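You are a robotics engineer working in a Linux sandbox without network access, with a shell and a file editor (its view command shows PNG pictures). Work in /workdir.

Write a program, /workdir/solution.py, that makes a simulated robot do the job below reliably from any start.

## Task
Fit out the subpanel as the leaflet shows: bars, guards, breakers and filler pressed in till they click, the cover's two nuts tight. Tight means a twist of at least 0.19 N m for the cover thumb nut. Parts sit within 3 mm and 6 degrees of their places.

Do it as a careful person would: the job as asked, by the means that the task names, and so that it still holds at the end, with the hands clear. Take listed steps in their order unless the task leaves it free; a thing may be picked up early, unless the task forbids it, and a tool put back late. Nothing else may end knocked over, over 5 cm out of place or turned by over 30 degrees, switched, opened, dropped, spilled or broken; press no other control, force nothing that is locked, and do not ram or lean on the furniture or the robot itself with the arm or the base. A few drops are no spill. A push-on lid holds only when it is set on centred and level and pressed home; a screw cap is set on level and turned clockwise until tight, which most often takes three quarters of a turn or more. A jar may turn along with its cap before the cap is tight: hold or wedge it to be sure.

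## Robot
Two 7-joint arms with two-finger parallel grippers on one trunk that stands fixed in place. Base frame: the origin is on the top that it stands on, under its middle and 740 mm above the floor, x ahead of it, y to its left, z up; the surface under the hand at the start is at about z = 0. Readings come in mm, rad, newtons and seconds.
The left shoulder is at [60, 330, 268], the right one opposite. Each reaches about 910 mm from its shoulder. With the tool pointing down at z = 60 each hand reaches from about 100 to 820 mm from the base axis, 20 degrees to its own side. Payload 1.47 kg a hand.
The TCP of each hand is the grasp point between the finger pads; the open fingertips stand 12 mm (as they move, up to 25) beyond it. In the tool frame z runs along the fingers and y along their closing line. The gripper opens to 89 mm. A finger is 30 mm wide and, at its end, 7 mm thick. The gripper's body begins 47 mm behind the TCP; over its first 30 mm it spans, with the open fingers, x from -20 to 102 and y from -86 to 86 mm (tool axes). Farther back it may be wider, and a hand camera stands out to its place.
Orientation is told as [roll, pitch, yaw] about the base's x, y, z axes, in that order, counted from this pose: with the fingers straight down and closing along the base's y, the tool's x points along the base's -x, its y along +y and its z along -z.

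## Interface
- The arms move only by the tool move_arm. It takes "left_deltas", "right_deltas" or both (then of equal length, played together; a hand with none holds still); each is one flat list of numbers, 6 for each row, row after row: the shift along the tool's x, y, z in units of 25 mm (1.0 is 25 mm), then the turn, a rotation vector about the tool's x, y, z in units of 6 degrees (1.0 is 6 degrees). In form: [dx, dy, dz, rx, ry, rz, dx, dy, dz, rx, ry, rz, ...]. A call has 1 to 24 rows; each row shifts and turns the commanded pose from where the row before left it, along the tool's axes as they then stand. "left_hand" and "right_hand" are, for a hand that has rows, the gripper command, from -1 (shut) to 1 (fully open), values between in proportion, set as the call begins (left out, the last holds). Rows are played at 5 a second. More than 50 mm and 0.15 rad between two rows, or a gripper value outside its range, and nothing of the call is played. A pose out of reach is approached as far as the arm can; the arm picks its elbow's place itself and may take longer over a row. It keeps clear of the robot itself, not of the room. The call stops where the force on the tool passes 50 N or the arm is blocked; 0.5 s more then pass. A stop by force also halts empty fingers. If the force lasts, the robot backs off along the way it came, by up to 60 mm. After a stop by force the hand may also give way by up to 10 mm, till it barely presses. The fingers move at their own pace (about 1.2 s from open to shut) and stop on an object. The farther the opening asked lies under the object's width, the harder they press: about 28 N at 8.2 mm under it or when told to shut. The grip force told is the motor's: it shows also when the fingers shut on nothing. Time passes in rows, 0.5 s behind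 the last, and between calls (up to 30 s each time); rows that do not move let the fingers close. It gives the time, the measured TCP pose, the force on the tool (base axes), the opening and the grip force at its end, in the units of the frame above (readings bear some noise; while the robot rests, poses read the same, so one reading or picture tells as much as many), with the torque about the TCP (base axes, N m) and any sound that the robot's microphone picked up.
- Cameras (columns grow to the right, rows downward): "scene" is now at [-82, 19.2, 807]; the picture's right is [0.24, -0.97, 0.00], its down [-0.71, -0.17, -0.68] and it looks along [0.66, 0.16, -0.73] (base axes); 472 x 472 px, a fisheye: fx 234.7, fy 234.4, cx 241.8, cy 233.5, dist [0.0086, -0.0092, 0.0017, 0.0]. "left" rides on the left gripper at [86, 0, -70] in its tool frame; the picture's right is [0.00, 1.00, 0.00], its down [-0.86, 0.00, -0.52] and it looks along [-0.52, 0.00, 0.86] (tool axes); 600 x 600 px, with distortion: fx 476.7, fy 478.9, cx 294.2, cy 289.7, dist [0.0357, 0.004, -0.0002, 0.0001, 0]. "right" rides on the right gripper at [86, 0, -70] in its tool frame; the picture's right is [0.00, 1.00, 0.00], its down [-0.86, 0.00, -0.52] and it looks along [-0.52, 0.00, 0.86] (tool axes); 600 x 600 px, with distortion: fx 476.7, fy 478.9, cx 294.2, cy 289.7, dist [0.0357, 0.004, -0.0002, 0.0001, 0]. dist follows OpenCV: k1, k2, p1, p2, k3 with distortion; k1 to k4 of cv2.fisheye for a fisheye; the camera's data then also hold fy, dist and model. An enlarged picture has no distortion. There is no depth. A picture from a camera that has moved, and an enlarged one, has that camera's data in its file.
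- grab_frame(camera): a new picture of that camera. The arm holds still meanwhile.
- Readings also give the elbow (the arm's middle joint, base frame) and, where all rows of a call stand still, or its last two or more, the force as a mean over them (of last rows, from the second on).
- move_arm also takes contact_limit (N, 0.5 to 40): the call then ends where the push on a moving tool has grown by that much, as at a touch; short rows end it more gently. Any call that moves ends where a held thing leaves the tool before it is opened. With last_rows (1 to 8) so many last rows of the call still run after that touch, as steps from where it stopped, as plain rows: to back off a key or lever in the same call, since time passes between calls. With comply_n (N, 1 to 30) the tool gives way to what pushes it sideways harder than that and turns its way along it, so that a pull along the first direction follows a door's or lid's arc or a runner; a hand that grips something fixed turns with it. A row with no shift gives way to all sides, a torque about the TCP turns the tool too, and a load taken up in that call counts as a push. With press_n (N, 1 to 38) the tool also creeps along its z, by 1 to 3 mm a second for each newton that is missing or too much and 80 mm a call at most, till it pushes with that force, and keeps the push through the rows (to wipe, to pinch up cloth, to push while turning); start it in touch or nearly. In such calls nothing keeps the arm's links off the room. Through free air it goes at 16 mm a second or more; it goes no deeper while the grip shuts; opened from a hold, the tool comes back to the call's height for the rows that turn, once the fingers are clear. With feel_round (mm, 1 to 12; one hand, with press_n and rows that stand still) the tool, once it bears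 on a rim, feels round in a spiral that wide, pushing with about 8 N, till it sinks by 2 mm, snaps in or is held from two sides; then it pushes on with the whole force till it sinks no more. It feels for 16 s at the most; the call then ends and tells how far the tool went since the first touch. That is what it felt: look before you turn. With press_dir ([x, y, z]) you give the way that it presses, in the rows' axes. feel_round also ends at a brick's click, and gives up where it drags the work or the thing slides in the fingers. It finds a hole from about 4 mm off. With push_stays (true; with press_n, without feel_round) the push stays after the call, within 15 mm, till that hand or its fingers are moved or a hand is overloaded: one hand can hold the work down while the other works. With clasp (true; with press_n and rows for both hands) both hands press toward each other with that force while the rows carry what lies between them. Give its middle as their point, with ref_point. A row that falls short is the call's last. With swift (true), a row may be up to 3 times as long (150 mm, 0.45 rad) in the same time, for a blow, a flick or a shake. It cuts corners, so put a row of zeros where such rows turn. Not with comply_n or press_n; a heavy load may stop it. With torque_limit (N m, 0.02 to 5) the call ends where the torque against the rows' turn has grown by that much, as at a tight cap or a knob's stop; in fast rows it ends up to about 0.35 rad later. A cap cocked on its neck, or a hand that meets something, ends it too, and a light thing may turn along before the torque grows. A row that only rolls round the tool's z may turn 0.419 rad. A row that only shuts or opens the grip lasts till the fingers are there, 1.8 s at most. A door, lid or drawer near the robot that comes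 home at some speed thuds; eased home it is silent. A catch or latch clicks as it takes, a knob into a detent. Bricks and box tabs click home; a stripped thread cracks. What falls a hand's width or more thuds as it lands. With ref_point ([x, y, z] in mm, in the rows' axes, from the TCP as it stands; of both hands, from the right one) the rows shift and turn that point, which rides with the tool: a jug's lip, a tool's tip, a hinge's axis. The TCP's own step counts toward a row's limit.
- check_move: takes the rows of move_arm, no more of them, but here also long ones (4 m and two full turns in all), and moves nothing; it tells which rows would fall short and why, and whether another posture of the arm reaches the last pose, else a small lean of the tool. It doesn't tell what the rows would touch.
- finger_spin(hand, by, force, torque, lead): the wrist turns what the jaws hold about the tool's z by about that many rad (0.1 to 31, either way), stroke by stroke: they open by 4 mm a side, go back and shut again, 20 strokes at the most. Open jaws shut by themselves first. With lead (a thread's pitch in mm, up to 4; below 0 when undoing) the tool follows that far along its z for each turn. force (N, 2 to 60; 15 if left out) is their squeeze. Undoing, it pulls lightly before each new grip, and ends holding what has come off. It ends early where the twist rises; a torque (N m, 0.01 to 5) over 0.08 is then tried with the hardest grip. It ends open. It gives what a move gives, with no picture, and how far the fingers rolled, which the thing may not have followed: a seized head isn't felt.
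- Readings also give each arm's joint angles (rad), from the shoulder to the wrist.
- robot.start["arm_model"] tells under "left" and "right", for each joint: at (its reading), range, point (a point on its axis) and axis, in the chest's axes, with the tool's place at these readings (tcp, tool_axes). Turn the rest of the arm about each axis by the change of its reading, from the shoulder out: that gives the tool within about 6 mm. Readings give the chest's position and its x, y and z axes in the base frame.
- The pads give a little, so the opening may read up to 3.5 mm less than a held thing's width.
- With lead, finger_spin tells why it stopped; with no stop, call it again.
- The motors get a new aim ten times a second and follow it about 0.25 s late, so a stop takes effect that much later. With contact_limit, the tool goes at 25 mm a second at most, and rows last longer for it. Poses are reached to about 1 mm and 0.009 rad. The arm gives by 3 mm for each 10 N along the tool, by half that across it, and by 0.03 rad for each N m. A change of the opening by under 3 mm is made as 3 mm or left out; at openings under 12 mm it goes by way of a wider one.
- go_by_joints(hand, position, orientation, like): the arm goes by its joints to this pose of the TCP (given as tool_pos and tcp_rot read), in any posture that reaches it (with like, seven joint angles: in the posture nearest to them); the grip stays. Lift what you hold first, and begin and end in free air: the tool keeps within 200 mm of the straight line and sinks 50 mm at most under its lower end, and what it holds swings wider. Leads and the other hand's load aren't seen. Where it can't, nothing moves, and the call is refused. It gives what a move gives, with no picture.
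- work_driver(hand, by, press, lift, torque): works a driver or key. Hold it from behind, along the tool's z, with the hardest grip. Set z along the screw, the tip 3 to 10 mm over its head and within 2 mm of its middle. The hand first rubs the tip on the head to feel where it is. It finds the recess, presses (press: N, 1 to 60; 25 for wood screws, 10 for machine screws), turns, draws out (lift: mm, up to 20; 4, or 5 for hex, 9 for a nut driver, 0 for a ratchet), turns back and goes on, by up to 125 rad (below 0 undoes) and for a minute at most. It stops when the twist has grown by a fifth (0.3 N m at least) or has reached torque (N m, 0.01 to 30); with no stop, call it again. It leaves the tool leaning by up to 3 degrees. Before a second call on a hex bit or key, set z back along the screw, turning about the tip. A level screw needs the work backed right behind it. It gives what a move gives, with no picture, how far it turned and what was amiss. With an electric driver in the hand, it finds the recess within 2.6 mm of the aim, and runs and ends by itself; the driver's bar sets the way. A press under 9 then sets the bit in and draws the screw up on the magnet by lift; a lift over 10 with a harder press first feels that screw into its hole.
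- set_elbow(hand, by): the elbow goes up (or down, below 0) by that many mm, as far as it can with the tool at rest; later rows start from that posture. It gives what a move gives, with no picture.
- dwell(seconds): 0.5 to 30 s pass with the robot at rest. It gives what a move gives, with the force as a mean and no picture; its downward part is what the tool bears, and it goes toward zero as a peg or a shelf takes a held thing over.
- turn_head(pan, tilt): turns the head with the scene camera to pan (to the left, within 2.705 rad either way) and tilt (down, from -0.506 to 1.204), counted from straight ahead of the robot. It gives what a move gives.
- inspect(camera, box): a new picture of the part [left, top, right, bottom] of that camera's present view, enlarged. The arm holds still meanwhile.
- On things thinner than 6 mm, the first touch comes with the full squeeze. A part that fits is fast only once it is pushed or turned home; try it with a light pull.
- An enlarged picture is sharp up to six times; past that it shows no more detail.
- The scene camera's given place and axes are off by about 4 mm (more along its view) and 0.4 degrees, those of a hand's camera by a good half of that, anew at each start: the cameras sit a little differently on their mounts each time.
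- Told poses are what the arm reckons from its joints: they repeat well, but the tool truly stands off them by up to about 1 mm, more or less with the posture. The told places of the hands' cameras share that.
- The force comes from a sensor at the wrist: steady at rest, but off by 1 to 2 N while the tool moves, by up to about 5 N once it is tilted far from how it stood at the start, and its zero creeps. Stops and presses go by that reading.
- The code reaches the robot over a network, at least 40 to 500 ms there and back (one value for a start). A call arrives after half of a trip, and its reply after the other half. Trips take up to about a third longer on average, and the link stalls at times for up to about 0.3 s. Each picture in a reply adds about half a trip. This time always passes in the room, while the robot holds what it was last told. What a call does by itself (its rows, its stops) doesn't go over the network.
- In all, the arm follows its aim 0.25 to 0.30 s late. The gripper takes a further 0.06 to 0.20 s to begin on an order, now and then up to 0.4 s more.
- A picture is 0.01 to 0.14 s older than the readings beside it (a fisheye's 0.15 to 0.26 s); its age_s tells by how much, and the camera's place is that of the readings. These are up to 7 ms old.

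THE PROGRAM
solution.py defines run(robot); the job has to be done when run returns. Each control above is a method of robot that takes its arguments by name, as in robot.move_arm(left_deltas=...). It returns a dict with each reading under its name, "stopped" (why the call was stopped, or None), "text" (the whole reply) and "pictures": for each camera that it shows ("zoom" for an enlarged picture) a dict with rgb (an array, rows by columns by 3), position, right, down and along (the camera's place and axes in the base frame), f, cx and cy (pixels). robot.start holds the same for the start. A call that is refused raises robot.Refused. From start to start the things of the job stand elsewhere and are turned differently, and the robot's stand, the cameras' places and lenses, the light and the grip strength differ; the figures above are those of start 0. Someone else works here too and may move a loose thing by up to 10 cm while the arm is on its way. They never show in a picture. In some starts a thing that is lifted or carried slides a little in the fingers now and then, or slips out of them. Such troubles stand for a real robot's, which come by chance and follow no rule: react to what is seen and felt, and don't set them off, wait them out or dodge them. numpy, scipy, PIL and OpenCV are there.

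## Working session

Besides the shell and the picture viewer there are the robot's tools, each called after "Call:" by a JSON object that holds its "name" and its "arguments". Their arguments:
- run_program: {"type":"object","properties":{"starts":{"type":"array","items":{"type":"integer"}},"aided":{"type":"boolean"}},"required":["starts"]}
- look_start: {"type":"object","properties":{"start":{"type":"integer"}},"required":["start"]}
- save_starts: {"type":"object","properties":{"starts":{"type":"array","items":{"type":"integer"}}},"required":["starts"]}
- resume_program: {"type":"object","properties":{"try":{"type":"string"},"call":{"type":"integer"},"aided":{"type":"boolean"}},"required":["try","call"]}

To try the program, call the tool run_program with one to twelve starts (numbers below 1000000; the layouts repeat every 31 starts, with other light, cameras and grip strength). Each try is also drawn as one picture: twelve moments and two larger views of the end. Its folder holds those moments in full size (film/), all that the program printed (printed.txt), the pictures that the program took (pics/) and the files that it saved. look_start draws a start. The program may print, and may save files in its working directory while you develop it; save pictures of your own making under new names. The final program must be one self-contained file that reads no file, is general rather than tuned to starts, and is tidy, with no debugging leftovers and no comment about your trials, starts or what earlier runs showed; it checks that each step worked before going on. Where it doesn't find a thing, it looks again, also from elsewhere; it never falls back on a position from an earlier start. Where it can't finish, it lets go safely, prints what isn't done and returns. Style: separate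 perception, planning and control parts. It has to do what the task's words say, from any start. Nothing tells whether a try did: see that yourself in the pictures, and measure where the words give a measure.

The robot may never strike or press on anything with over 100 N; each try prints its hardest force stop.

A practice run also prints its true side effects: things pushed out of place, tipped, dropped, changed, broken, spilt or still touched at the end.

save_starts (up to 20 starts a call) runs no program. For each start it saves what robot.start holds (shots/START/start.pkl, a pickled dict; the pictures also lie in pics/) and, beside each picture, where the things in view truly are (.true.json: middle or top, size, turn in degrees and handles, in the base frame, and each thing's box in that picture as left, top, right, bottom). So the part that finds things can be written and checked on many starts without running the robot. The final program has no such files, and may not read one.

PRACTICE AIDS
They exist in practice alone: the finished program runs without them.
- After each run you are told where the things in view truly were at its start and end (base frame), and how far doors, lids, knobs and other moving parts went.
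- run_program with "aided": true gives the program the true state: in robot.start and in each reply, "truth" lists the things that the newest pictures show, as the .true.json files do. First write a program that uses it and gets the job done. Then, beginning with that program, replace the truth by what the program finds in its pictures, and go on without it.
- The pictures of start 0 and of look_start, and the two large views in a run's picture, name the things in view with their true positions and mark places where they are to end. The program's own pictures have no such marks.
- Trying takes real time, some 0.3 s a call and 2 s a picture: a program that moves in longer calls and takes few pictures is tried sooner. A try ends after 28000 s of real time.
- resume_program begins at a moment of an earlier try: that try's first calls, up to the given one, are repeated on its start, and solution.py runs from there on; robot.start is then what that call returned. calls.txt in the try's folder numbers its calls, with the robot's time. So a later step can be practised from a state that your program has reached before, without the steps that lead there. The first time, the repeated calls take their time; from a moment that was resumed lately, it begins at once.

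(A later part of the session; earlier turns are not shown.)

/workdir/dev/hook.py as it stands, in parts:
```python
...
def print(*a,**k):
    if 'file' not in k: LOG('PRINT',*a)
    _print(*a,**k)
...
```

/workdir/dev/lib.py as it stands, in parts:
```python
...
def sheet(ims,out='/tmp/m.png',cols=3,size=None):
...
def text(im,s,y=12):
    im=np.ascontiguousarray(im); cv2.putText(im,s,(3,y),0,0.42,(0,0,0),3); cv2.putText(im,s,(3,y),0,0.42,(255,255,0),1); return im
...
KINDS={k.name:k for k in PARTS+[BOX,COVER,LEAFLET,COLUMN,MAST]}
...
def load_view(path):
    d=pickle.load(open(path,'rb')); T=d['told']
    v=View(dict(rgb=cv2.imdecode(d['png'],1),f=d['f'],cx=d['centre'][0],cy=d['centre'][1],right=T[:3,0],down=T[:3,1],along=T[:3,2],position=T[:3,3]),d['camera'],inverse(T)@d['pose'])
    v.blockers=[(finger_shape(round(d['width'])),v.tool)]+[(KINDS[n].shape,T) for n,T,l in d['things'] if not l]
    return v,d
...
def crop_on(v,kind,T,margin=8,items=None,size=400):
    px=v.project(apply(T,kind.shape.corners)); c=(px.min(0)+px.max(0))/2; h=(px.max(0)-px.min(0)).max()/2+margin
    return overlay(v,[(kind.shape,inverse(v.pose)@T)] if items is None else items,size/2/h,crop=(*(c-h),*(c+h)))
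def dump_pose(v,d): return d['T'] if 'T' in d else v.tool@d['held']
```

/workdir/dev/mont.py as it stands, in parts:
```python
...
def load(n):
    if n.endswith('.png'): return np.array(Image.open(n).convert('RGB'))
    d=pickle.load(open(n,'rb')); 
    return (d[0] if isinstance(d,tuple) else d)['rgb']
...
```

```bash
cd /workdir; cat src/i_handling.py src/j_job.py; cat dev/hook.py dev/build.py dev/ed.py dev/lg.sh dev/lib.py dev/exp6.py dev/t_plan.py
```

```text
# =============================================================================
# Handling: taking a part, setting it down, and fitting it
# =============================================================================


FORCES = (12, 22, 31, 39, 46)  # the steps by which a push grows till a part clicks


class Handler:
    """Carries out one planned move of one thing."""

    def __init__(self, scout, thing, move):
        self.scout, self.body, self.world = scout, scout.body, scout.world
        self.thing, self.kind, self.move = thing, thing.kind, move
        self.arm = self.body.use(move.side)

    def pick(self):
        arm, thing, grip, opening = self.arm, self.thing, self.move.grip, self.move.opening
        self.body.travel(arm, thing.pose @ grip.tool)
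        tips = apply(thing.pose @ grip.tool, gripper_points(opening)[0])
        height = apply(thing.pose, self.kind.shape.corners)[:, 2].max() + 10 - tips[:, 2].min()
        arm.sink(raised(thing.pose @ grip.tool, height), opening)
        if abs(arm.width - opening) > 3:
            arm.grip(opening)
        tool = self.scout.confirm(arm, thing) @ grip.tool
        arm.line(raised(tool, height))
        arm.sink(tool)
        arm.grip(max(0, grip.width - 12))
        if not self.holds():
            arm.grip(opening)
            arm.rise(height)
            raise Setback("the fingers didn't shut on the part")
        self.world.things.remove(thing)
        self.body.load = Thing(self.kind, inverse(grip.tool))

    def holds(self):
        return -4.5 < self.arm.width - self.move.grip.width < 2.5

    def hover(self, goal):
        """Brings the load just over all that is near its goal, and sees how it sits in the fingers."""
        arm, load = self.arm, self.body.load
        tool = goal @ inverse(load.pose)
        height = max(12, 6 - Relief(self.world).over(apply(tool, swept(load)), 6).min())
        if norm(arm.aim[:2, 3] - tool[:2, 3]) > 15 or norm(rotvec(inverse(arm.aim) @ tool)) > 0.4:
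            self.body.travel(arm, tool)
        arm.sink(raised(tool, height))
        view = self.scout.view(arm)
        for reach in (6, 15):
            held, match = fit_in_hand(view, self.kind, load.pose, reach)
            if self.holds() and match.support > 0.4:
                slide, load.pose = norm(apply(held - load.pose, self.kind.shape.corners)).max(), held
                return view, height, slide
        raise Setback("the part isn't seen between the fingers")

    def let_go(self, opening, T, loose):
        self.thing, self.body.load = Thing(self.kind, T, loose), None
        self.world.things.append(self.thing)
        self.arm.grip(opening)

    def set_down(self, goal):
        arm = self.arm
        self.hover(goal)
        tool = goal @ inverse(self.body.load.pose)
        arm.line(raised(tool, 6))
        arm.touch(raised(tool, -3), 1.5, 3)
        self.let_go(self.move.opening, goal, True)
        arm.rise(15, step=5)

    def put_back(self):
        """After a setback: gets the hand empty, with its load back where it came from."""
        arm = self.arm
        arm.grip(max(0, self.move.grip.width - 12))
        if self.holds():
            self.set_down(self.thing.pose)
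        else:
            self.body.load = None
            self.world.forget(arm.tool[:3, 3], 150)

    def fit(self, step):
        """Sets the load on its seat and makes it fast there."""
        arm, kind = self.arm, self.kind
        seat = self.set_on_seat()
        if kind is NUT:
            fast = self.screw_down(seat)
        elif kind in (GROUND_BAR, NEUTRAL_BAR, GUARD):  # these would slide in the fingers under the whole push
            arm.press(FORCES[:1])
            self.release(step)
            fast = arm.clicked or self.press_on_top(seat)
        else:
            if kind is not COVER:
                arm.press(FORCES)
            fast = arm.clicked or kind is COVER
        if not fast:
            raise Setback("the part doesn't go home")
        if self.body.load:
            self.release(step)
        self.world.fitted.append(self.thing)

    def set_on_seat(self):
        """Lowers the load till it rests on its seat; gives the seat's pose as this arm sees it."""
        arm, world, goal = self.arm, self.world, self.move.goal
        for miss in ((0, 0), (0, 0), (1.2, 0), (-1.2, 0), (0, 1.2), (0, -1.2)):
            view, height, slide = self.hover(goal)
            if slide > 6:
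                view, height, slide = self.hover(goal)
            seat = fit_box(view, [world.box] + world.fitted, goal[:3, 3])[0] @ goal
            tool = shift(*miss) @ seat @ inverse(self.body.load.pose)
            arm.settle(raised(tool, height))
            arm.touch(raised(tool, -3), 3, 4)
            if arm.tool[2, 3] - tool[2, 3] < (4.5 if self.kind is not NUT else 20):
                return seat
            arm.rise(tool[2, 3] + height - arm.aim[2, 3], step=8)
        raise Setback("the part doesn't find its seat")

    def release(self, step):
        self.let_go(self.move.grip.width + 6, self.world.box.pose @ step.seat, False)
        self.arm.rise(22, step=8)

    def press_on_top(self, seat):
        arm = self.arm
        top = hanging(apply(seat, (0, 0, self.kind.shape.high[2] + fingertip(0))), heading(arm.aim[:, 0]))
        arm.grip(0)
        arm.line(raised(top, 6))
        arm.touch(raised(top, -3), 1.5, 3)
        arm.press(FORCES)
        arm.rise(15, step=8)
        return arm.clicked

    def screw_down(self, seat):
        for _ in range(3):
            self.arm.spin(25, force=15, torque=0.25, lead=1.0)
            if "no stop" not in self.arm.text and "torque" in self.arm.text.split("chest")[-1]:
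                break
        return True

# =============================================================================
# The job: fetch each part, turn it upright where need be, and fit it
# =============================================================================


class Job:
    def __init__(self, robot):
        feet = [Thing(COLUMN, shift(*model["point"][0][:2]), False) for model in map(robot.start["arm_model"].get, ("left", "right"))]
        self.world = World(feet + [Thing(MAST, shift(), False)])
        self.planner = Planner(robot.start, self.world)
        self.body = Body(robot, self.planner)
        self.scout = Scout(self.body)
        self.todo = leaflet_steps()

    def run(self):
        self.scout.survey()
        self.scout.calibrate("left")
        wanted = Counter(step.kind for step in self.todo)
        self.scout.explore(lambda: all(len(self.world.of_kind(kind)) >= count for kind, count in wanted.items()))
        self.work()

    def work(self):
        while self.todo and self.do(self.todo[0]):
            self.todo.pop(0)
        for arm in self.body.arms.values():
            self.body.park(arm)
        for step in self.todo:
            print(f"Not done: {step.name}")

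    def do(self, step):
        doubtful, setbacks, fitted = False, 0, len(self.world.fitted)
        for _ in range(16):
            try:
                self.advance(step, doubtful)
                doubtful = False
            except Setback as setback:
                print(f"{step.name}: {setback}")
                doubtful, setbacks = True, setbacks + 1
            if len(self.world.fitted) > fitted:
                return True
            if setbacks > 3 or self.body.load:
                break
        return False

    def advance(self, step, doubtful):
        """Makes one move with the step's part."""
        kind = step.kind
        if not self.scout.explore(lambda: self.world.of_kind(kind)):
            raise Setback("the part isn't in sight")
        thing = min(self.world.of_kind(kind), key=lambda t: norm(t.middle - self.world.box.middle) + 1000 * (kind.rest_of(t.pose) > 0))
        if doubtful:
            thing = self.scout.examine(thing)
        move = self.choose(thing, step)
        self.scout.calibrate(move.side)
        handler = Handler(self.scout, thing, move)
        handler.pick()
        try:
            handler.fit(step) if move.final else handler.set_down(move.goal)
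        except Setback as setback:
            if self.body.load:
                print(f"{step.name}: {setback}")
                handler.put_back()
            raise

    def choose(self, thing, step):
        """The best planned move whose poses the robot can take."""
        for move in itertools.islice(self.planner.moves(thing, step), 12):
            arm = self.body.use(move.side)
            beyond = [T @ move.grip.tool for T in (thing.pose, move.goal) if not arm.can_take(T @ move.grip.tool)]
            if not beyond:
                return move
            self.planner.refused += [(move.side, tool) for tool in beyond]
        raise Setback("there is no way to take the part")


def run(robot):
    Job(robot).run()

# ---------------- development hooks (never in the final file)
import pickle,time,base64,zlib,os
np.set_printoptions(precision=2,suppress=True,linewidth=200)
_log=open('log.txt','w'); _G=dict(n=0,clock=0,truth={},t0=time.time(),job=None)
def LOG(*a): print(f"[{_G['n']} {_G['clock']:.0f}s {time.time()-_G['t0']:.0f}]",*a,file=_log,flush=True)
def SAY(*a): LOG(*a); _print(*a)
_print=print
def print(*a,**k):
    if 'file' not in k: LOG('PRINT',*a)
    _print(*a,**k)
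def six(T): return np.append(T[:3,3],rotvec(T)/DEG)
class Spy:
    def __init__(s,r): s._r=r; s.start=r.start; s.Refused=r.Refused
    def __getattr__(s,name):
        f=getattr(s._r,name)
        def g(**k):
            _G['n']+=1
            t0=time.time()
            try: rep=f(**k)
            except s._r.Refused as e: LOG('  REFUSED',name,str(e)[:150],{a:np.array(v) for a,v in k.items() if a in('position','like')},[a.joints for a in _G['job'].body.arms.values() if a.side==k.get('hand')]); raise
            e=_G.setdefault('T',{}).setdefault(name,[0,0]); e[0]+=1; e[1]+=time.time()-t0
            _G['clock']=rep.get('clock',_G['clock'])
            t=rep.get('truth')
            if t: _G['truth']=t['things'] if isinstance(t,dict) else t
            side=k.get('hand') or ('left' if 'left_deltas' in k else 'right')
            if name=='check_move':
                if 'every row' not in rep['text'] and 'another posture' not in rep['text']: LOG('  check',rep['text'][:200].replace('\n',' '))
            elif name!='inspect':
                extra={a:v for a,v in rep.items() if not a.startswith(('left_','right_','chest','head','stop')) and 'joints allow' not in a and a not in('text','pictures','truth','clock','arm_model') and v is not None}
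                opts={a:v for a,v in k.items() if not a.endswith('deltas') and a not in('hand','position','orientation','like','press_dir')}
                if opts or extra or rep['stopped'] or norm(np.array(rep[side+'_ft_force']))>6:
                    LOG('  ',name,side[0],{a:round(v,2) if isinstance(v,float) else v for a,v in opts.items()},'p',np.array(rep[side+'_tool_pos']),'F',np.array(rep[side+'_ft_force']),'M',np.array(rep[side+'_torque']),'w',rep[side+'_width'],extra or '',(rep['stopped'] or '')[:90])
            return rep
        return g
def draw_match(tag,match):
    views=list({id(t[0]):t[0] for t in match.terms}.values())
    for j,v in enumerate(views):
        im=cv2.resize((255*(v.rgb/255.)**0.65).astype('uint8'),None,fx=1.5,fy=1.5,interpolation=cv2.INTER_CUBIC)
        for (view,sh,place),e,fit in zip(match.terms,match.edges,getattr(match,'fits',[])):
            if view is not v: continue
            T=place(match.x); i=e.index
            a=(v.pixels(apply(T,sh.middle[i]-0.4*sh.half[i]))+.5)*1.5-.5; b=(v.pixels(apply(T,sh.middle[i]+0.4*sh.half[i]))+.5)*1.5-.5
            for p,q,f in zip(a,b,fit): cv2.line(im,tuple((p*16).astype(int)),tuple((q*16).astype(int)),(0,255,255) if f>0.4 else (255,60,200),1,cv2.LINE_AA,4)
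        cv2.imwrite(f"o{_G['n']:04d}_{tag}{j or ''}.jpg",im[...,::-1],[1,80])
def keep(tag,view,**k):
    pickle.dump(dict(png=cv2.imencode('.png',view.rgb)[1],f=view.f,centre=view.centre,told=view.told,pose=view.pose,camera=view.camera,
        things=[(t.kind.name,t.pose,t.loose) for t in _G['job'].world.things],width=_G['job'].body.arms[view.camera].width,truth=_G['truth'],**k),open(f"k{_G['n']:04d}_{tag}.pkl",'wb'))
def wrapf(name,after,owner=None):
    f=getattr(owner,name) if owner else globals()[name]
    def g(*a,**k):
        r=f(*a,**k); after(r,*a,**k); return r
    if owner: setattr(owner,name,g)
    else: globals()[name]=g
def _hand(r,view,kind,held,reach):
    LOG(' in hand',kind.name,six(shift(z=-15)@r[0]@inverse(held)@shift(z=15)),'sup %.2f seen %.0f'%(r[1].support,r[1].seen),r[1].doubt[:3]); draw_match('hand',r[1]); keep('hand',view,kind=kind.name,held=held)
wrapf('fit_in_hand',_hand)
def _box(r,view,things,about): LOG(' box fit',r[1].x*[1,1,1,1e3,1e3,1e3],'sup %.2f seen %.0f'%(r[1].support,r[1].seen)); draw_match('box',r[1])
wrapf('fit_box',_box)
def _cal(r,views,things): LOG(' calib',r[2].x*[1,1,1e3,1,1,1,1e3,1e3,1e3],'sup %.2f'%r[2].support,len(views),r[2].doubt[:6]); draw_match('cal',r[2])
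wrapf('calibrate',_cal)
def _near(r,view,things,about,spread,reach):
    if things[0].kind is not BOX:
        kind=things[0].kind; LOG(' pregrasp',kind.name,r[1].x*[1,1,1,1/DEG,1/DEG,1/DEG],'sup %.2f seen %.0f'%(r[1].support,r[1].seen)); draw_match('pre',r[1]); keep('pre',view,kind=kind.name,T=things[0].pose)
wrapf('fit_near',_near)
def _id(r,finder,at,kinds,*a,**k):
    LOG(' identify',r and '%.2f %s rest %d'%(r[0],r[1].kind.name,r[1].kind.rest_of(r[1].pose)),finder.view.ground(at,10)[:2]); keep('id',finder.view,at=at,mat=finder.mat,found=r and (r[0],r[1].kind.name,r[1].pose))
wrapf('identify',_id,Finder)
def _ex(r,s,thing):
    near=min(_G['truth'],key=lambda o:norm(np.array(o['centre'])-r.middle),default=None)
    LOG(' examined',r.kind.name,'rest',r.kind.rest_of(r.pose),r.middle,near and (near['name'],near['centre'],near['tilt']))
wrapf('examine',_ex,Scout)
def _lean(T): return math.degrees(math.atan2(T[2,0],-T[2,2]))
_pick=Handler.pick
def pick(s):
    thing,m=s.thing,s.move
    LOG('MOVE',thing.kind.name,m.side,'from',thing.middle,'r%d'%thing.kind.rest_of(thing.pose),'final' if m.final else 'rest %d'%thing.kind.rest_of(m.goal),'lean %.0f>%.0f w %.0f/%.0f'%(_lean(thing.pose@m.grip.tool),_lean(m.goal@m.grip.tool),m.grip.width,m.opening),'to',m.goal[:3,3]); _pick(s)
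Handler.pick=pick
def _on(seat,s): LOG(' TOUCH',(s.arm.tool@s.body.load.pose-seat)[:3,3],s.arm.clicked)
wrapf('set_on_seat',_on,Handler)
_arr=Arm._check_arrival
def arr(s,goal):
    e=s.tool[:3,3]-goal[:3,3]; _G.setdefault('E',[]).append((_G['n'],*e,*rotvec(pose(rotation=s.tool[:3,:3]@goal[:3,:3].T))/DEG))
    if norm(e)>2: LOG('  MISS',e,'F',s.force,s.text[:300].replace('\n',' | ') if norm(e)>6 else '')
    return _arr(s,goal)
Arm._check_arrival=arr
KINDS={k.name:k for k in PARTS+[BOX,COVER,LEAFLET,COLUMN,MAST]}
def state(job,robot):
    w=job.world
    return dict(things=[(t.kind.name,t.pose,t.loose,t in w.fitted) for t in w.things],maps=[np.packbits(m) for m in(w.clear,w.strange,w.table)],mats=w.mats,todo=len(job.todo),refused=job.planner.refused,
        arms={k:(a.mount,a.calibrated,a.aim) for k,a in job.body.arms.items()},start={k:v for k,v in robot.start.items() if k in('arm_model','chest position')},n=_G['n'])
def restore(job,d):
    w=job.world; w.things[:]=[Thing(KINDS[n],T,l) for n,T,l,_ in d['things']]; w.fitted=[t for t,e in zip(w.things,d['things']) if e[3]]; w.box=[t for t in w.things if t.kind is BOX][0]
    w.clear,w.strange,w.table=[np.unpackbits(m).reshape(w.clear.shape)>0 for m in d['maps']]; w.mats=d['mats']; job.todo=job.todo[len(job.todo)-d['todo']:]; job.planner.refused=d['refused']
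    if hasattr(job,'body'):
        for k,a in job.body.arms.items(): a.mount,a.calibrated,aim=d['arms'][k]; a.aim=aim if norm(aim[:3,3]-a.tool[:3,3])<3 else a.tool
_adv=Job.advance
def advance(s,step,*a):
    LOG('STEP',step.name); pickle.dump(state(s,_G['robot']),open(f"s{_G['n']:04d}.pkl",'wb')); return _adv(s,step,*a)
Job.advance=advance
RESUME=None
def run(robot):
    d=RESUME and pickle.loads(zlib.decompress(base64.b64decode(RESUME)))
    robot=_G['robot']=Spy(robot)
    if d: robot.start={**robot.start,**d['start']}; _G['n']=d['n']
    job=_G['job']=Job(robot)
    try:
        if d: restore(job,d); job.work()
        else: job.run()
    finally:
        np.save('E.npy',np.array(_G.get('E',[]))); LOG('END',{k:(v[0],round(v[1]/v[0],1)) for k,v in _G.get('T',{}).items()},'cpu %.0f'%time.process_time()); _print('left',len(job.todo),'calls',_G['n'],'clock',_G['clock'],'real %.0f'%(time.time()-_G['t0']))
"""build.py [final | dev [state.pkl] [extra.py]]"""
import sys,glob,zlib,base64,ast
s=''.join(open(f).read() for f in sorted(glob.glob('/workdir/src/*.py')))
if sys.argv[1]!='final':
    s+=open('/workdir/dev/hook.py').read()
    for a in sys.argv[2:]:
        s+='\nRESUME=%r\n'%base64.b64encode(zlib.compress(open(a,'rb').read())).decode() if a.endswith('.pkl') else open(a).read()
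ast.parse(s); open('/workdir/solution.py','w').write(s)
def sub(f,a,b):
    f=f if '/' in f else [x for x in __import__('glob').glob('/workdir/src/*.py') if x.split('/')[-1].startswith(f)][0]
    s=open(f).read(); assert s.count(a)==1,(f,s.count(a),a); open(f,'w').write(s.replace(a,b))
def between(f,a,z,b):
    """replaces from a up to (not including) z; z None: to the end"""
    f=f if '/' in f else [x for x in __import__('glob').glob('/workdir/src/*.py') if x.split('/')[-1].startswith(f)][0]
    s=open(f).read(); assert s.count(a)==1,(f,s.count(a),a); i=s.index(a); j=len(s) if z is None else s.index(z,i+len(a)); open(f,'w').write(s[:i]+b+s[j:])
#!/bin/bash
# lg.sh run [pattern]: compact log
grep -v "contact_limit': 8\|_hand': " runs/$1/log.txt | sed 's/stopped in row \([0-9]*\) (left hand): the force on the tool changed.*/TOUCH/; s/move_arm //; s/  */ /g' | grep -E "${2:-.}" | cut -c1-${3:-260}
import glob,pickle,sys,os,time
sys.path.insert(0,'/workdir/dev')
def load_src(g,upto='z'):
    for f in sorted(glob.glob('/workdir/src/*.py')):
        if os.path.basename(f)[0]<=upto: exec(compile(open(f).read(),f,'exec'),g)
load_src(globals(),os.environ.get('UPTO','z'))
np.set_printoptions(precision=2,suppress=True,linewidth=200)
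def pk(path): return pickle.load(open(path,'rb'))[0]
def overlay(view,items,scale=1,gamma=0.7,crop=None,img=None):
    """items: (shape, shape->camera pose[,colour])"""
    im=(255*(view.rgb/255.)**gamma).astype('uint8') if img is None else img
    im=cv2.resize(im,None,fx=scale,fy=scale,interpolation=cv2.INTER_CUBIC)
    for it in items:
        sh,T=it[:2]; col=it[2] if len(it)>2 else (0,255,255)
        i=sh.visible(inverse(T)[:3,3])
        i=i[~view.blocked(apply(view.pose@T,sh.middle[i]))]
        a=(view.pixels(apply(T,sh.middle[i]-0.55*sh.half[i]))+.5)*scale-.5; b=(view.pixels(apply(T,sh.middle[i]+0.55*sh.half[i]))+.5)*scale-.5
        for p,q in zip(a,b):
            if max(abs(p).max(),abs(q).max())<2e4: cv2.line(im,tuple((p*16).astype(int)),tuple((q*16).astype(int)),col,1,cv2.LINE_AA,4)
    if crop is not None:
        x0,y0,x1,y1=[int(max(0,v*scale)) for v in crop]; im=im[y0:y1,x0:x1]
    return im
def sheet(ims,out='/tmp/m.png',cols=3,size=None):
    from PIL import Image
    size=size or max(max(i.shape[:2]) for i in ims)
    W=Image.new('RGB',(size*min(cols,len(ims)),size*((len(ims)+cols-1)//cols)))
    for k,a in enumerate(ims):
        if a.size==0: continue
        im=Image.fromarray(np.ascontiguousarray(a)); s=size/max(im.size)
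        if abs(s-1)>1e-3: im=im.resize((max(1,int(im.size[0]*s)),max(1,int(im.size[1]*s))),Image.LANCZOS)
        W.paste(im,(size*(k%cols),size*(k//cols)))
    W.save(out)
def text(im,s,y=12):
    im=np.ascontiguousarray(im); cv2.putText(im,s,(3,y),0,0.42,(0,0,0),3); cv2.putText(im,s,(3,y),0,0.42,(255,255,0),1); return im
def edge_offsets(match,shape,names=None,minn=3):
    """per model edge, the 3d displacement which the pictures ask for"""
    rows={}
    for e,(view,sh,place) in zip(match.edges,match.terms):
        if sh is not shape or not len(e.at): continue
        T=place(match.x); J=np.stack([(e.moved(T@pose(a*0.01))-e.moved(T))*100 for a in np.eye(3)],1)
        like=e.likeness(e.moved(T),0.5); k=like.argmax(1)
        for i in range(len(k)):
            if like[i,k[i]]>0.1: rows.setdefault(int(sh.edge[e.index[i],0]),[]).append((J[i],e.offset[i,k[i]]-e.moved(T)[i],1/(0.1+e.pixel[i])))
    for n,r in sorted(rows.items()):
        if len(r)<minn: continue
        J=np.array([a[0] for a in r]);o=np.array([a[1] for a in r]);w=np.array([a[2] for a in r])
        ww=w.copy()
        for _ in range(8):
            d=np.linalg.solve((J*ww[:,None]**2).T@J+np.eye(3)*1.0,(J*ww[:,None]**2).T@o); ww=w/np.sqrt(1+((J@d-o)/0.15)**2)
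        m=shape.edge[:,0]==n; mid=shape.middle[m].mean(0); ax=np.abs(shape.half[m][0]).argmax()
        print('xyz'[ax],'mid',mid,'len %.0f'%(2*norm(shape.half[m]).sum()),'n',len(r),'d',d,'rms %.2f'%np.median(np.abs(J@d-o)))
KINDS={k.name:k for k in PARTS+[BOX,COVER,LEAFLET,COLUMN,MAST]}
def load_state(path):
    d=pickle.load(open(path,'rb')); w=World([Thing(KINDS[n],T,l) for n,T,l,_ in d['things']]); w.fitted=[t for t,e in zip(w.things,d['things']) if e[3]]; w.box=[t for t in w.things if t.kind is BOX][0]
    w.clear,w.strange,w.table=[np.unpackbits(m).reshape(w.clear.shape)>0 for m in d['maps']]; w.mats=d['mats']
    P=Planner(d['start'],w); P.refused=d['refused']; return w,P,leaflet_steps()[-d['todo']:],d
def draw_world(w):
    im=np.zeros(w.clear.shape+(3,),np.uint8); im[w.table]=(70,70,70); im[w.clear]=(60,120,60); im[w.strange]=(255,0,0)
    for th in w.things:
        for so in th.kind.shape.solids: stamp(im,apply(th.pose,so),(255,255,0) if th.loose else (150,150,255))
    return im[::-1,::-1].copy()
def load_view(path):
    d=pickle.load(open(path,'rb')); T=d['told']
    v=View(dict(rgb=cv2.imdecode(d['png'],1),f=d['f'],cx=d['centre'][0],cy=d['centre'][1],right=T[:3,0],down=T[:3,1],along=T[:3,2],position=T[:3,3]),d['camera'],inverse(T)@d['pose'])
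    v.blockers=[(finger_shape(round(d['width'])),v.tool)]+[(KINDS[n].shape,T) for n,T,l in d['things'] if not l]
    return v,d
def lean(T): return math.degrees(math.atan2(T[2,0],-T[2,2]))
def crop_on(v,kind,T,margin=8,items=None,size=400):
    px=v.project(apply(T,kind.shape.corners)); c=(px.min(0)+px.max(0))/2; h=(px.max(0)-px.min(0)).max()/2+margin
    return overlay(v,[(kind.shape,inverse(v.pose)@T)] if items is None else items,size/2/h,crop=(*(c-h),*(c+h)))
def dump_pose(v,d): return d['T'] if 'T' in d else v.tool@d['held']
_work=Job.work
def work(job):
    x=round(_G['robot'].start['pictures']['left']['position'][0],1)
    v=SUBSETS[min(SUBSETS,key=lambda k:abs(k-x))]
    job.todo=[job.todo[k] for k in v]
    if abs(x-333)>1:
        job.body.arms['left'].calibrated=False; job.body.arms['left'].mount=np.eye(4)
    while job.todo:
        ok=job.do(job.todo[0]); job.todo.pop(0)
        if job.body.load: break
Job.work=work
def _seat(r,h,step):
    arm=h.arm; arm.rise(50); v=h.scout.view(arm); cv2.imwrite(f"o{_G['n']:04d}_done.jpg",(255*(v.rgb[...,::-1]/255.)**0.65).astype('uint8')); keep('done',v,kind=step.kind.name)
    c=apply(h.world.box.pose@step.seat,step.kind.middle); o=min(_G['truth'],key=lambda o:norm(np.array(o['centre'])-c)); SAY('SEATED',step.name,arm.clicked,c,o['name'],o['centre'],o['tilt'],o['yaw'])
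wrapf('fit',_seat,Handler)
def _spin(r,arm,*a,**k): LOG(arm.text[:900].replace('\n',' | '))
wrapf('spin',_spin,Arm)
SUBSETS={333:[0,2],276:[4,5,9],262:[10,11,12],384.6:[1,3],293.8:[10,12,11,13]}
import sys; sys.path.insert(0,'/workdir/dev')
from lib import *
def simulate(w,P,steps):
    out=[]
    for step in steps:
        c=w.of_kind(step.kind)
        if not c: out.append('no '+step.name); continue
        th=min(c,key=lambda t:norm(t.middle-w.box.middle)); t0=time.process_time(); d=[]; at=th.middle
        for _ in range(5):
            m=next(P.moves(th,step),None)
            if m is None: d.append('FAIL(%d,%d r%d)'%(*th.middle[:2],th.kind.rest_of(th.pose))); break
            if m.final: d.append('F' if m.side=='left' else 'Fr'); break
            d.append('%s%d:%.0f>%.0f/w%.0f'%('' if m.side=='left' else 'R',th.kind.rest_of(m.goal),lean(th.pose@m.grip.tool),lean(m.goal@m.grip.tool),m.grip.width)); th.pose=m.goal
        th.pose=w.box.pose@step.seat; th.loose=False; w.clear|=(norm(CELLS-at[:2])<th.kind.radius*(0.8 if th.kind is COVER else 1))&w.table
        dt=time.process_time()-t0
        if d!=['F'] or dt>3: out.append(step.kind.name[:3]+'['+' '.join(d)+']'+('%.0fs'%dt if dt>3 else ''))
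    return out
if __name__=='__main__':
  for f in sys.argv[1:]:
    w,P,steps,_=load_state(f); print(f.split('/')[-2],*simulate(w,P,steps),flush=True)
```

```bash
cd /workdir; export OMP_NUM_THREADS=1 OPENBLAS_NUM_THREADS=1; ls runs/ | tr '\n' ' '; echo; ls runs/022_start3/k* runs/022_start96/k* runs/021_start3/k* runs/021_start96/k*; dev/lg.sh 022_start3 'MOVE|STEP|PRINT|pregrasp|in hand|identify|examined|TOUCH|SEATED' 200
```

```text
002_start1 004_start3 005_start3 006_start3 007_start5 008_start0 008_start1 008_start10 008_start11 008_start2 008_start3 008_start4 008_start5 008_start6 008_start7 008_start8 008_start9 009_start12 009_start13 009_start14 009_start15 009_start16 009_start17 009_start18 009_start19 009_start20 009_start21 010_start22 010_start23 010_start24 010_start25 010_start26 010_start27 010_start28 010_start29 010_start30 011_start3 012_start3 013_start3 014_start3 015_start17 016_start3 017_start3 018_start3 018_start34 018_start65 019_start3 019_start34 019_start65 021_start127 021_start3 021_start34 021_start65 021_start96 022_start127 022_start3 022_start34 022_start65 022_start96 
runs/021_start3/k0083_pre.pkl
runs/021_start3/k0092_hand.pkl
runs/021_start3/k0103_pre.pkl
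runs/021_start3/k0112_hand.pkl
runs/021_start3/k0124_pre.pkl
runs/021_start3/k0133_hand.pkl
runs/021_start3/k0145_pre.pkl
runs/021_start3/k0154_hand.pkl
runs/021_start96/k0092_pre.pkl
runs/021_start96/k0101_hand.pkl
runs/021_start96/k0116_pre.pkl
runs/021_start96/k0127_hand.pkl
runs/021_start96/k0138_pre.pkl
runs/021_start96/k0148_hand.pkl
runs/021_start96/k0160_pre.pkl
runs/021_start96/k0168_hand.pkl
runs/022_start3/k0081_pre.pkl
runs/022_start3/k0091_hand.pkl
runs/022_start3/k0102_pre.pkl
runs/022_start3/k0111_hand.pkl
runs/022_start3/k0122_pre.pkl
runs/022_start3/k0130_hand.pkl
runs/022_start3/k0142_pre.pkl
runs/022_start3/k0151_hand.pkl
runs/022_start3/k0208_pre.pkl
runs/022_start3/k0216_hand.pkl
runs/022_start3/k0231_done.pkl
runs/022_start96/k0090_pre.pkl
runs/022_start96/k0098_hand.pkl
runs/022_start96/k0111_pre.pkl
runs/022_start96/k0119_hand.pkl
runs/022_start96/k0128_id.pkl
runs/022_start96/k0129_id.pkl
runs/022_start96/k0136_pre.pkl
runs/022_start96/k0144_hand.pkl
runs/022_start96/k0153_id.pkl
runs/022_start96/k0160_pre.pkl
runs/022_start96/k0168_hand.pkl
runs/022_start96/k0177_id.pkl
runs/022_start96/k0184_pre.pkl
runs/022_start96/k0192_hand.pkl
runs/022_start96/k0205_pre.pkl
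runs/022_start96/k0213_hand.pkl
runs/022_start96/k0219_hand.pkl
runs/022_start96/k0237_done.pkl
[73 0s 0] STEP ground bar
[77 14s 52] MOVE ground bar left from [475.77 26.33 6.5 ] r1 rest 1 lean 0>0 w 16/30 to [584. 403.55 6.5 ]
[81 21s 75] pregrasp ground bar [ 1.01 -0.57 0.96 0.01 -0. -0.02] sup 0.67 seen 58
[91 40s 160] in hand ground bar [ 0.45 -0.21 -0.38 0.03 0.26 -0.16] sup 0.75 seen 41 [0.39 0.11 0.58]
[93 44s 170] l {'contact_limit': 3} p [571.7 411.6 30.1] F [-0.2 0. 0.8] M [-0.01 -0.05 0. ] w 16.1 TOUCH
[95 47s 178] STEP ground bar
[97 47s 205] MOVE ground bar left from [584. 412. 6.5] r1 rest 2 lean -7>83 w 16/30 to [575.84 393.81 36. ]
[102 62s 223] pregrasp ground bar [-0.76 0.38 0.78 -0. 0.02 0.14] sup 0.68 seen 49
[111 78s 280] in hand ground bar [ 1.11 -0.19 -0.93 0.02 0.26 -0.28] sup 0.70 seen 34 [0.81 0.13 0.99]
[113 82s 293] l {'contact_limit': 3} p [577.1 418.4 58.7] F [-1.7 -1.8 -0.3] M [-0.13 -0.04 0.26] w 16.1 TOUCH
[115 86s 302] STEP ground bar
[117 86s 313] MOVE ground bar left from [584. 396. 36.] r2 rest 0 lean -30>60 w 13/27 to [584. 412. 0.]
[122 98s 342] pregrasp ground bar [-0.44 -0.15 0.99 0.1 -0.02 0.5 ] sup 0.41 seen 71
[130 116s 410] in hand ground bar [ 0.73 -0.2 -0.97 0.14 0.39 0.09] sup 0.55 seen 65 [0.5 0.12 0.34]
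[132 119s 422] l {'contact_limit': 3} p [576. 426.2 29.1] F [-1. -1.2 0. ] M [ 0.04 -0.11 0.18] w 13.1 TOUCH
[134 122s 430] STEP ground bar
[136 122s 435] MOVE ground bar left from [584. 412. 8.45] r0 final lean 0>0 w 13/27 to [263.44 -74.92 37. ]
[142 136s 469] pregrasp ground bar [ 0.07 -1.19 0.66 -0.01 -0. 0.15] sup 0.53 seen 71
[151 154s 536] in hand ground bar [ 0.89 -0.16 -1.55 0.23 0.44 -0.22] sup 0.58 seen 59 [0.54 0.08 0.66]
[153 158s 551] l {'contact_limit': 4} p [264. -75.8 68.6] F [0.5 0.3 0.5] M [-0.03 0.02 -0.01] w 12.9 TOUCH
[153 158s 551] TOUCH [0.58 0.09 1.2 ] False
[167 178s 617] PRINT ground bar: the part doesn't go home
[167 178s 617] STEP ground bar
[197 271s 916] PRINT ground bar: the part isn't in sight
[197 271s 916] STEP ground bar
[197 271s 916] PRINT ground bar: the part isn't in sight
[197 271s 916] STEP ground bar
[197 271s 917] PRINT ground bar: the part isn't in sight
[197 271s 917] STEP left guard
[203 285s 952] MOVE guard left from [182.69 19.41 9.5 ] r0 final lean 0>0 w 22/36 to [395.42 -69.36 39. ]
[208 297s 981] pregrasp guard [-1.26 0.9 0.64 0.01 0.03 -0.52] sup 0.71 seen 38
[216 310s 1030] in hand guard [ 1.47 -0.19 -0.29 -0.04 0.1 -0.01] sup 0.81 seen 26 [0.7 0.16 0.8 ]
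[218 315s 1049] l {'contact_limit': 4} p [394.3 -69.8 70.7] F [ 0.3 -0.6 1. ] M [-0.04 -0.03 0. ] w 22.1 TOUCH
[218 315s 1049] TOUCH [ 0.74 -0.15 0.95] False
[225 325s 1079] l {'contact_limit': 3} p [395.1 -69.6 82.6] F [0. 0.2 0.6] M [-0.04 0.01 0. ] w 0.0 TOUCH
[231 332s 1103] SEATED left guard True [395.42 -69.36 48.5 ] red-handled breaker [470.0, -89.0, 12.0] 90 97.0
```

```bash
cd /workdir; export OMP_NUM_THREADS=1 OPENBLAS_NUM_THREADS=1; cat > /tmp/a.py <<'E'
import sys; sys.path.insert(0,'/workdir/dev')
from lib import *
ims=[]
for f in ['022_start3/k0081_pre','022_start3/k0091_hand','022_start3/k0102_pre','022_start3/k0122_pre','022_start3/k0142_pre','022_start3/k0151_hand','022_start96/k0090_pre','022_start96/k0111_pre','022_start96/k0136_pre','022_start96/k0184_pre','022_start96/k0205_pre','022_start96/k0213_hand']:
    v,d=load_view('runs/'+f+'.pkl'); k=KINDS[d['kind']]; T=dump_pose(v,d)
    ims.append(text(crop_on(v,k,T,25,items=[]),f))
sheet(ims,cols=4,size=400)
E
python3 /tmp/a.py
```

```text
(no output)
```

View /tmp/m.png

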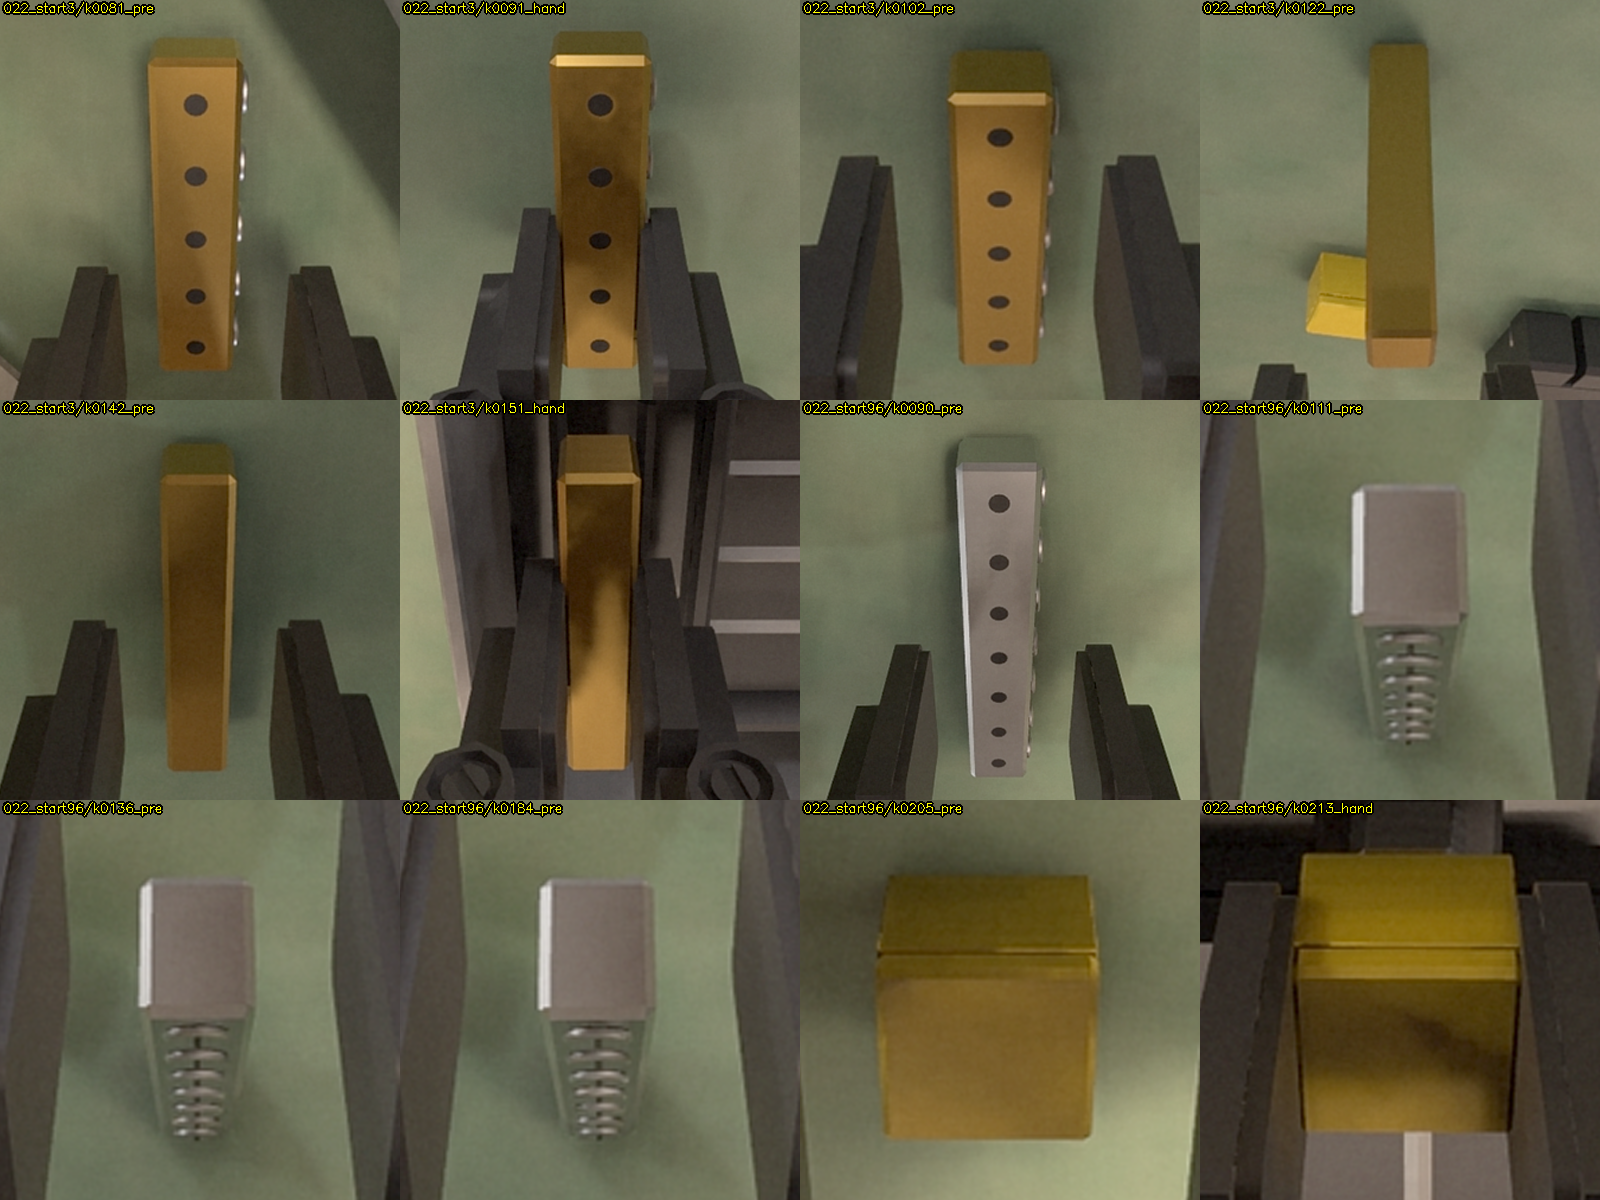

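```bash
cd /workdir; export OMP_NUM_THREADS=1 OPENBLAS_NUM_THREADS=1; python3 - <<'E'
import glob,pickle,collections
c=collections.Counter()
for f in glob.glob('runs/*/k*.pkl'):
    d=pickle.load(open(f,'rb')); tag=f.split('_')[-1][:-4]
    k=d.get('kind') or (d.get('found') or [0,None])[1]
    c[(tag,k)]+=1
for k,v in sorted(c.items(),key=str): print(k,v)
E
ls runs/008_start0 | head -30; du -sh runs; df -h . | tail -1; cat dev/t_detect.py; cat dev/data.py
```

```text
('done', 'blue breaker') 1
('done', 'cover') 3
('done', 'filler') 1
('done', 'ground fault breaker') 1
('done', 'guard') 2
('done', 'main breaker') 1
('done', 'nut') 3
('hand', 'blue breaker') 10
('hand', 'cover') 5
('hand', 'filler') 2
('hand', 'ground bar') 9
('hand', 'ground fault breaker') 5
('hand', 'guard') 4
('hand', 'main breaker') 6
('hand', 'neutral bar') 8
('hand', 'nut') 5
('hand', 'red breaker') 3
('id', 'blue breaker') 4
('id', 'filler') 1
('id', 'ground bar') 1
('id', 'ground fault breaker') 2
('id', 'guard') 2
('id', 'main breaker') 1
('id', 'neutral bar') 14
('id', 'nut') 13
('id', 'red breaker') 2
('id', None) 1
('pre', 'blue breaker') 9
('pre', 'cover') 6
('pre', 'filler') 2
('pre', 'ground bar') 10
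('pre', 'ground fault breaker') 5
('pre', 'guard') 3
('pre', 'main breaker') 6
('pre', 'neutral bar') 8
('pre', 'nut') 5
('pre', 'red breaker') 3
calls.txt
film
film.png
pics
printed.txt
solution.py
survey.pkl
1021M	runs
/dev/vda        252G  2.8G   79G   4% /
import sys; sys.path.insert(0,'/workdir/dev')
from lib import *
from data import survey
CAM=pose((86,0,-70),np.array([[0,1,0],[-.856,0,-.517],[-.517,0,.856]]).T)
NAMES={'neutral bar':NEUTRAL_BAR,'ground bar':GROUND_BAR,'lug guard':GUARD,'main breaker':MAIN,'blue-handled breaker':BLUE,'red-handled breaker':RED,'ground fault breaker':FAULT,'filler plate':FILLER,'cover thumb nut':NUT,'subpanel cover':COVER}
OPEN=Shape(fingers(89)+hand(89)[:2])
def build(s):
    d=survey(s); w=World([Thing(COLUMN,shift(60,330),False),Thing(COLUMN,shift(60,-330),False),Thing(MAST,shift(),False)]); fs=[]
    for t in ['right35','right-10','left-75','left-25','left25','left65','left105']:
        v=View(d['by'][t]['pic'],t[0]); v.blockers=[(OPEN,v.told@inverse(CAM))]; fs.append(w.read(v))
    w.box=w.find_large(BOX,fs); leaf=w.find_large(LEAFLET,fs,w.box.pose@shift(y=300)); cov=w.find_large(COVER,fs)
    for f in fs: w.update(f)
    return d,w,fs,leaf
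def draw(w):
    im=np.zeros(w.clear.shape+(3,),np.uint8); im[w.table]=(70,70,70); im[w.clear]=(60,120,60); im[w.strange]=(255,0,0)
    for th in w.things:
        for so in th.kind.shape.solids: stamp(im,apply(th.pose,so),(255,255,0) if th.loose else (150,150,255))
    return im[::-1,::-1].copy()
if __name__=='__main__':
  for s in map(int,sys.argv[1:]):
    t0=time.time(); d,w,fs,leaf=build(s); out=[]; used=[]
    for o in d['truth']:
        if o['name'] not in NAMES: continue
        c=np.array(o['centre']); th=min(w.things,key=lambda t:norm(t.middle[:2]-c[:2])); e=th.middle-c
        if norm(e[:2])>30: out.append('MISS %s %s'%(o['name'],c)); continue
        used.append(th)
        if th.kind is not NAMES[o['name']] or abs(e[2])>1.2 or norm(e)>7: out.append('BAD %s as %s %s'%(o['name'],th.kind.name,e))
    out+=['EXTRA %s %s'%(t.kind.name,t.middle) for t in w.things if t.loose and t not in used]
    B=w.box.pose; print(s,'%.0fs'%(time.time()-t0),'box %.0f %.0f %.1f'%(*B[:2,3],heading(B[:,0])/DEG),'leaf',leaf and '%.0f %.0f %.0f'%(*leaf.pose[:2,3],heading(leaf.pose[:,0])/DEG),*out,flush=True)
    pickle.dump(([(t.kind.name,t.pose,t.loose) for t in w.things],w.clear,w.strange,w.table),open(f'/workdir/data/world{s}.pkl','wb')); cv2.imwrite(f'/tmp/w{s}.png',draw(w)[...,::-1])
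import pickle,io,numpy as np
from PIL import Image
def unpack(p):
    p=dict(p); p['rgb']=np.array(Image.open(io.BytesIO(p.pop('png')))); return p
def survey(s):
    d=pickle.load(open(f'/workdir/data/survey{s}.pkl','rb'))
    tr={}
    for r in d['out']:
        r['pic']=unpack(r['pic'])
        t=r['truth']; t=t['things'] if isinstance(t,dict) else t
        for o in t or []: tr[(o['name'],tuple(o['centre']))]=o
    d['truth']=list(tr.values()); d['by']={r['tag']:r for r in d['out']}
    return d
```

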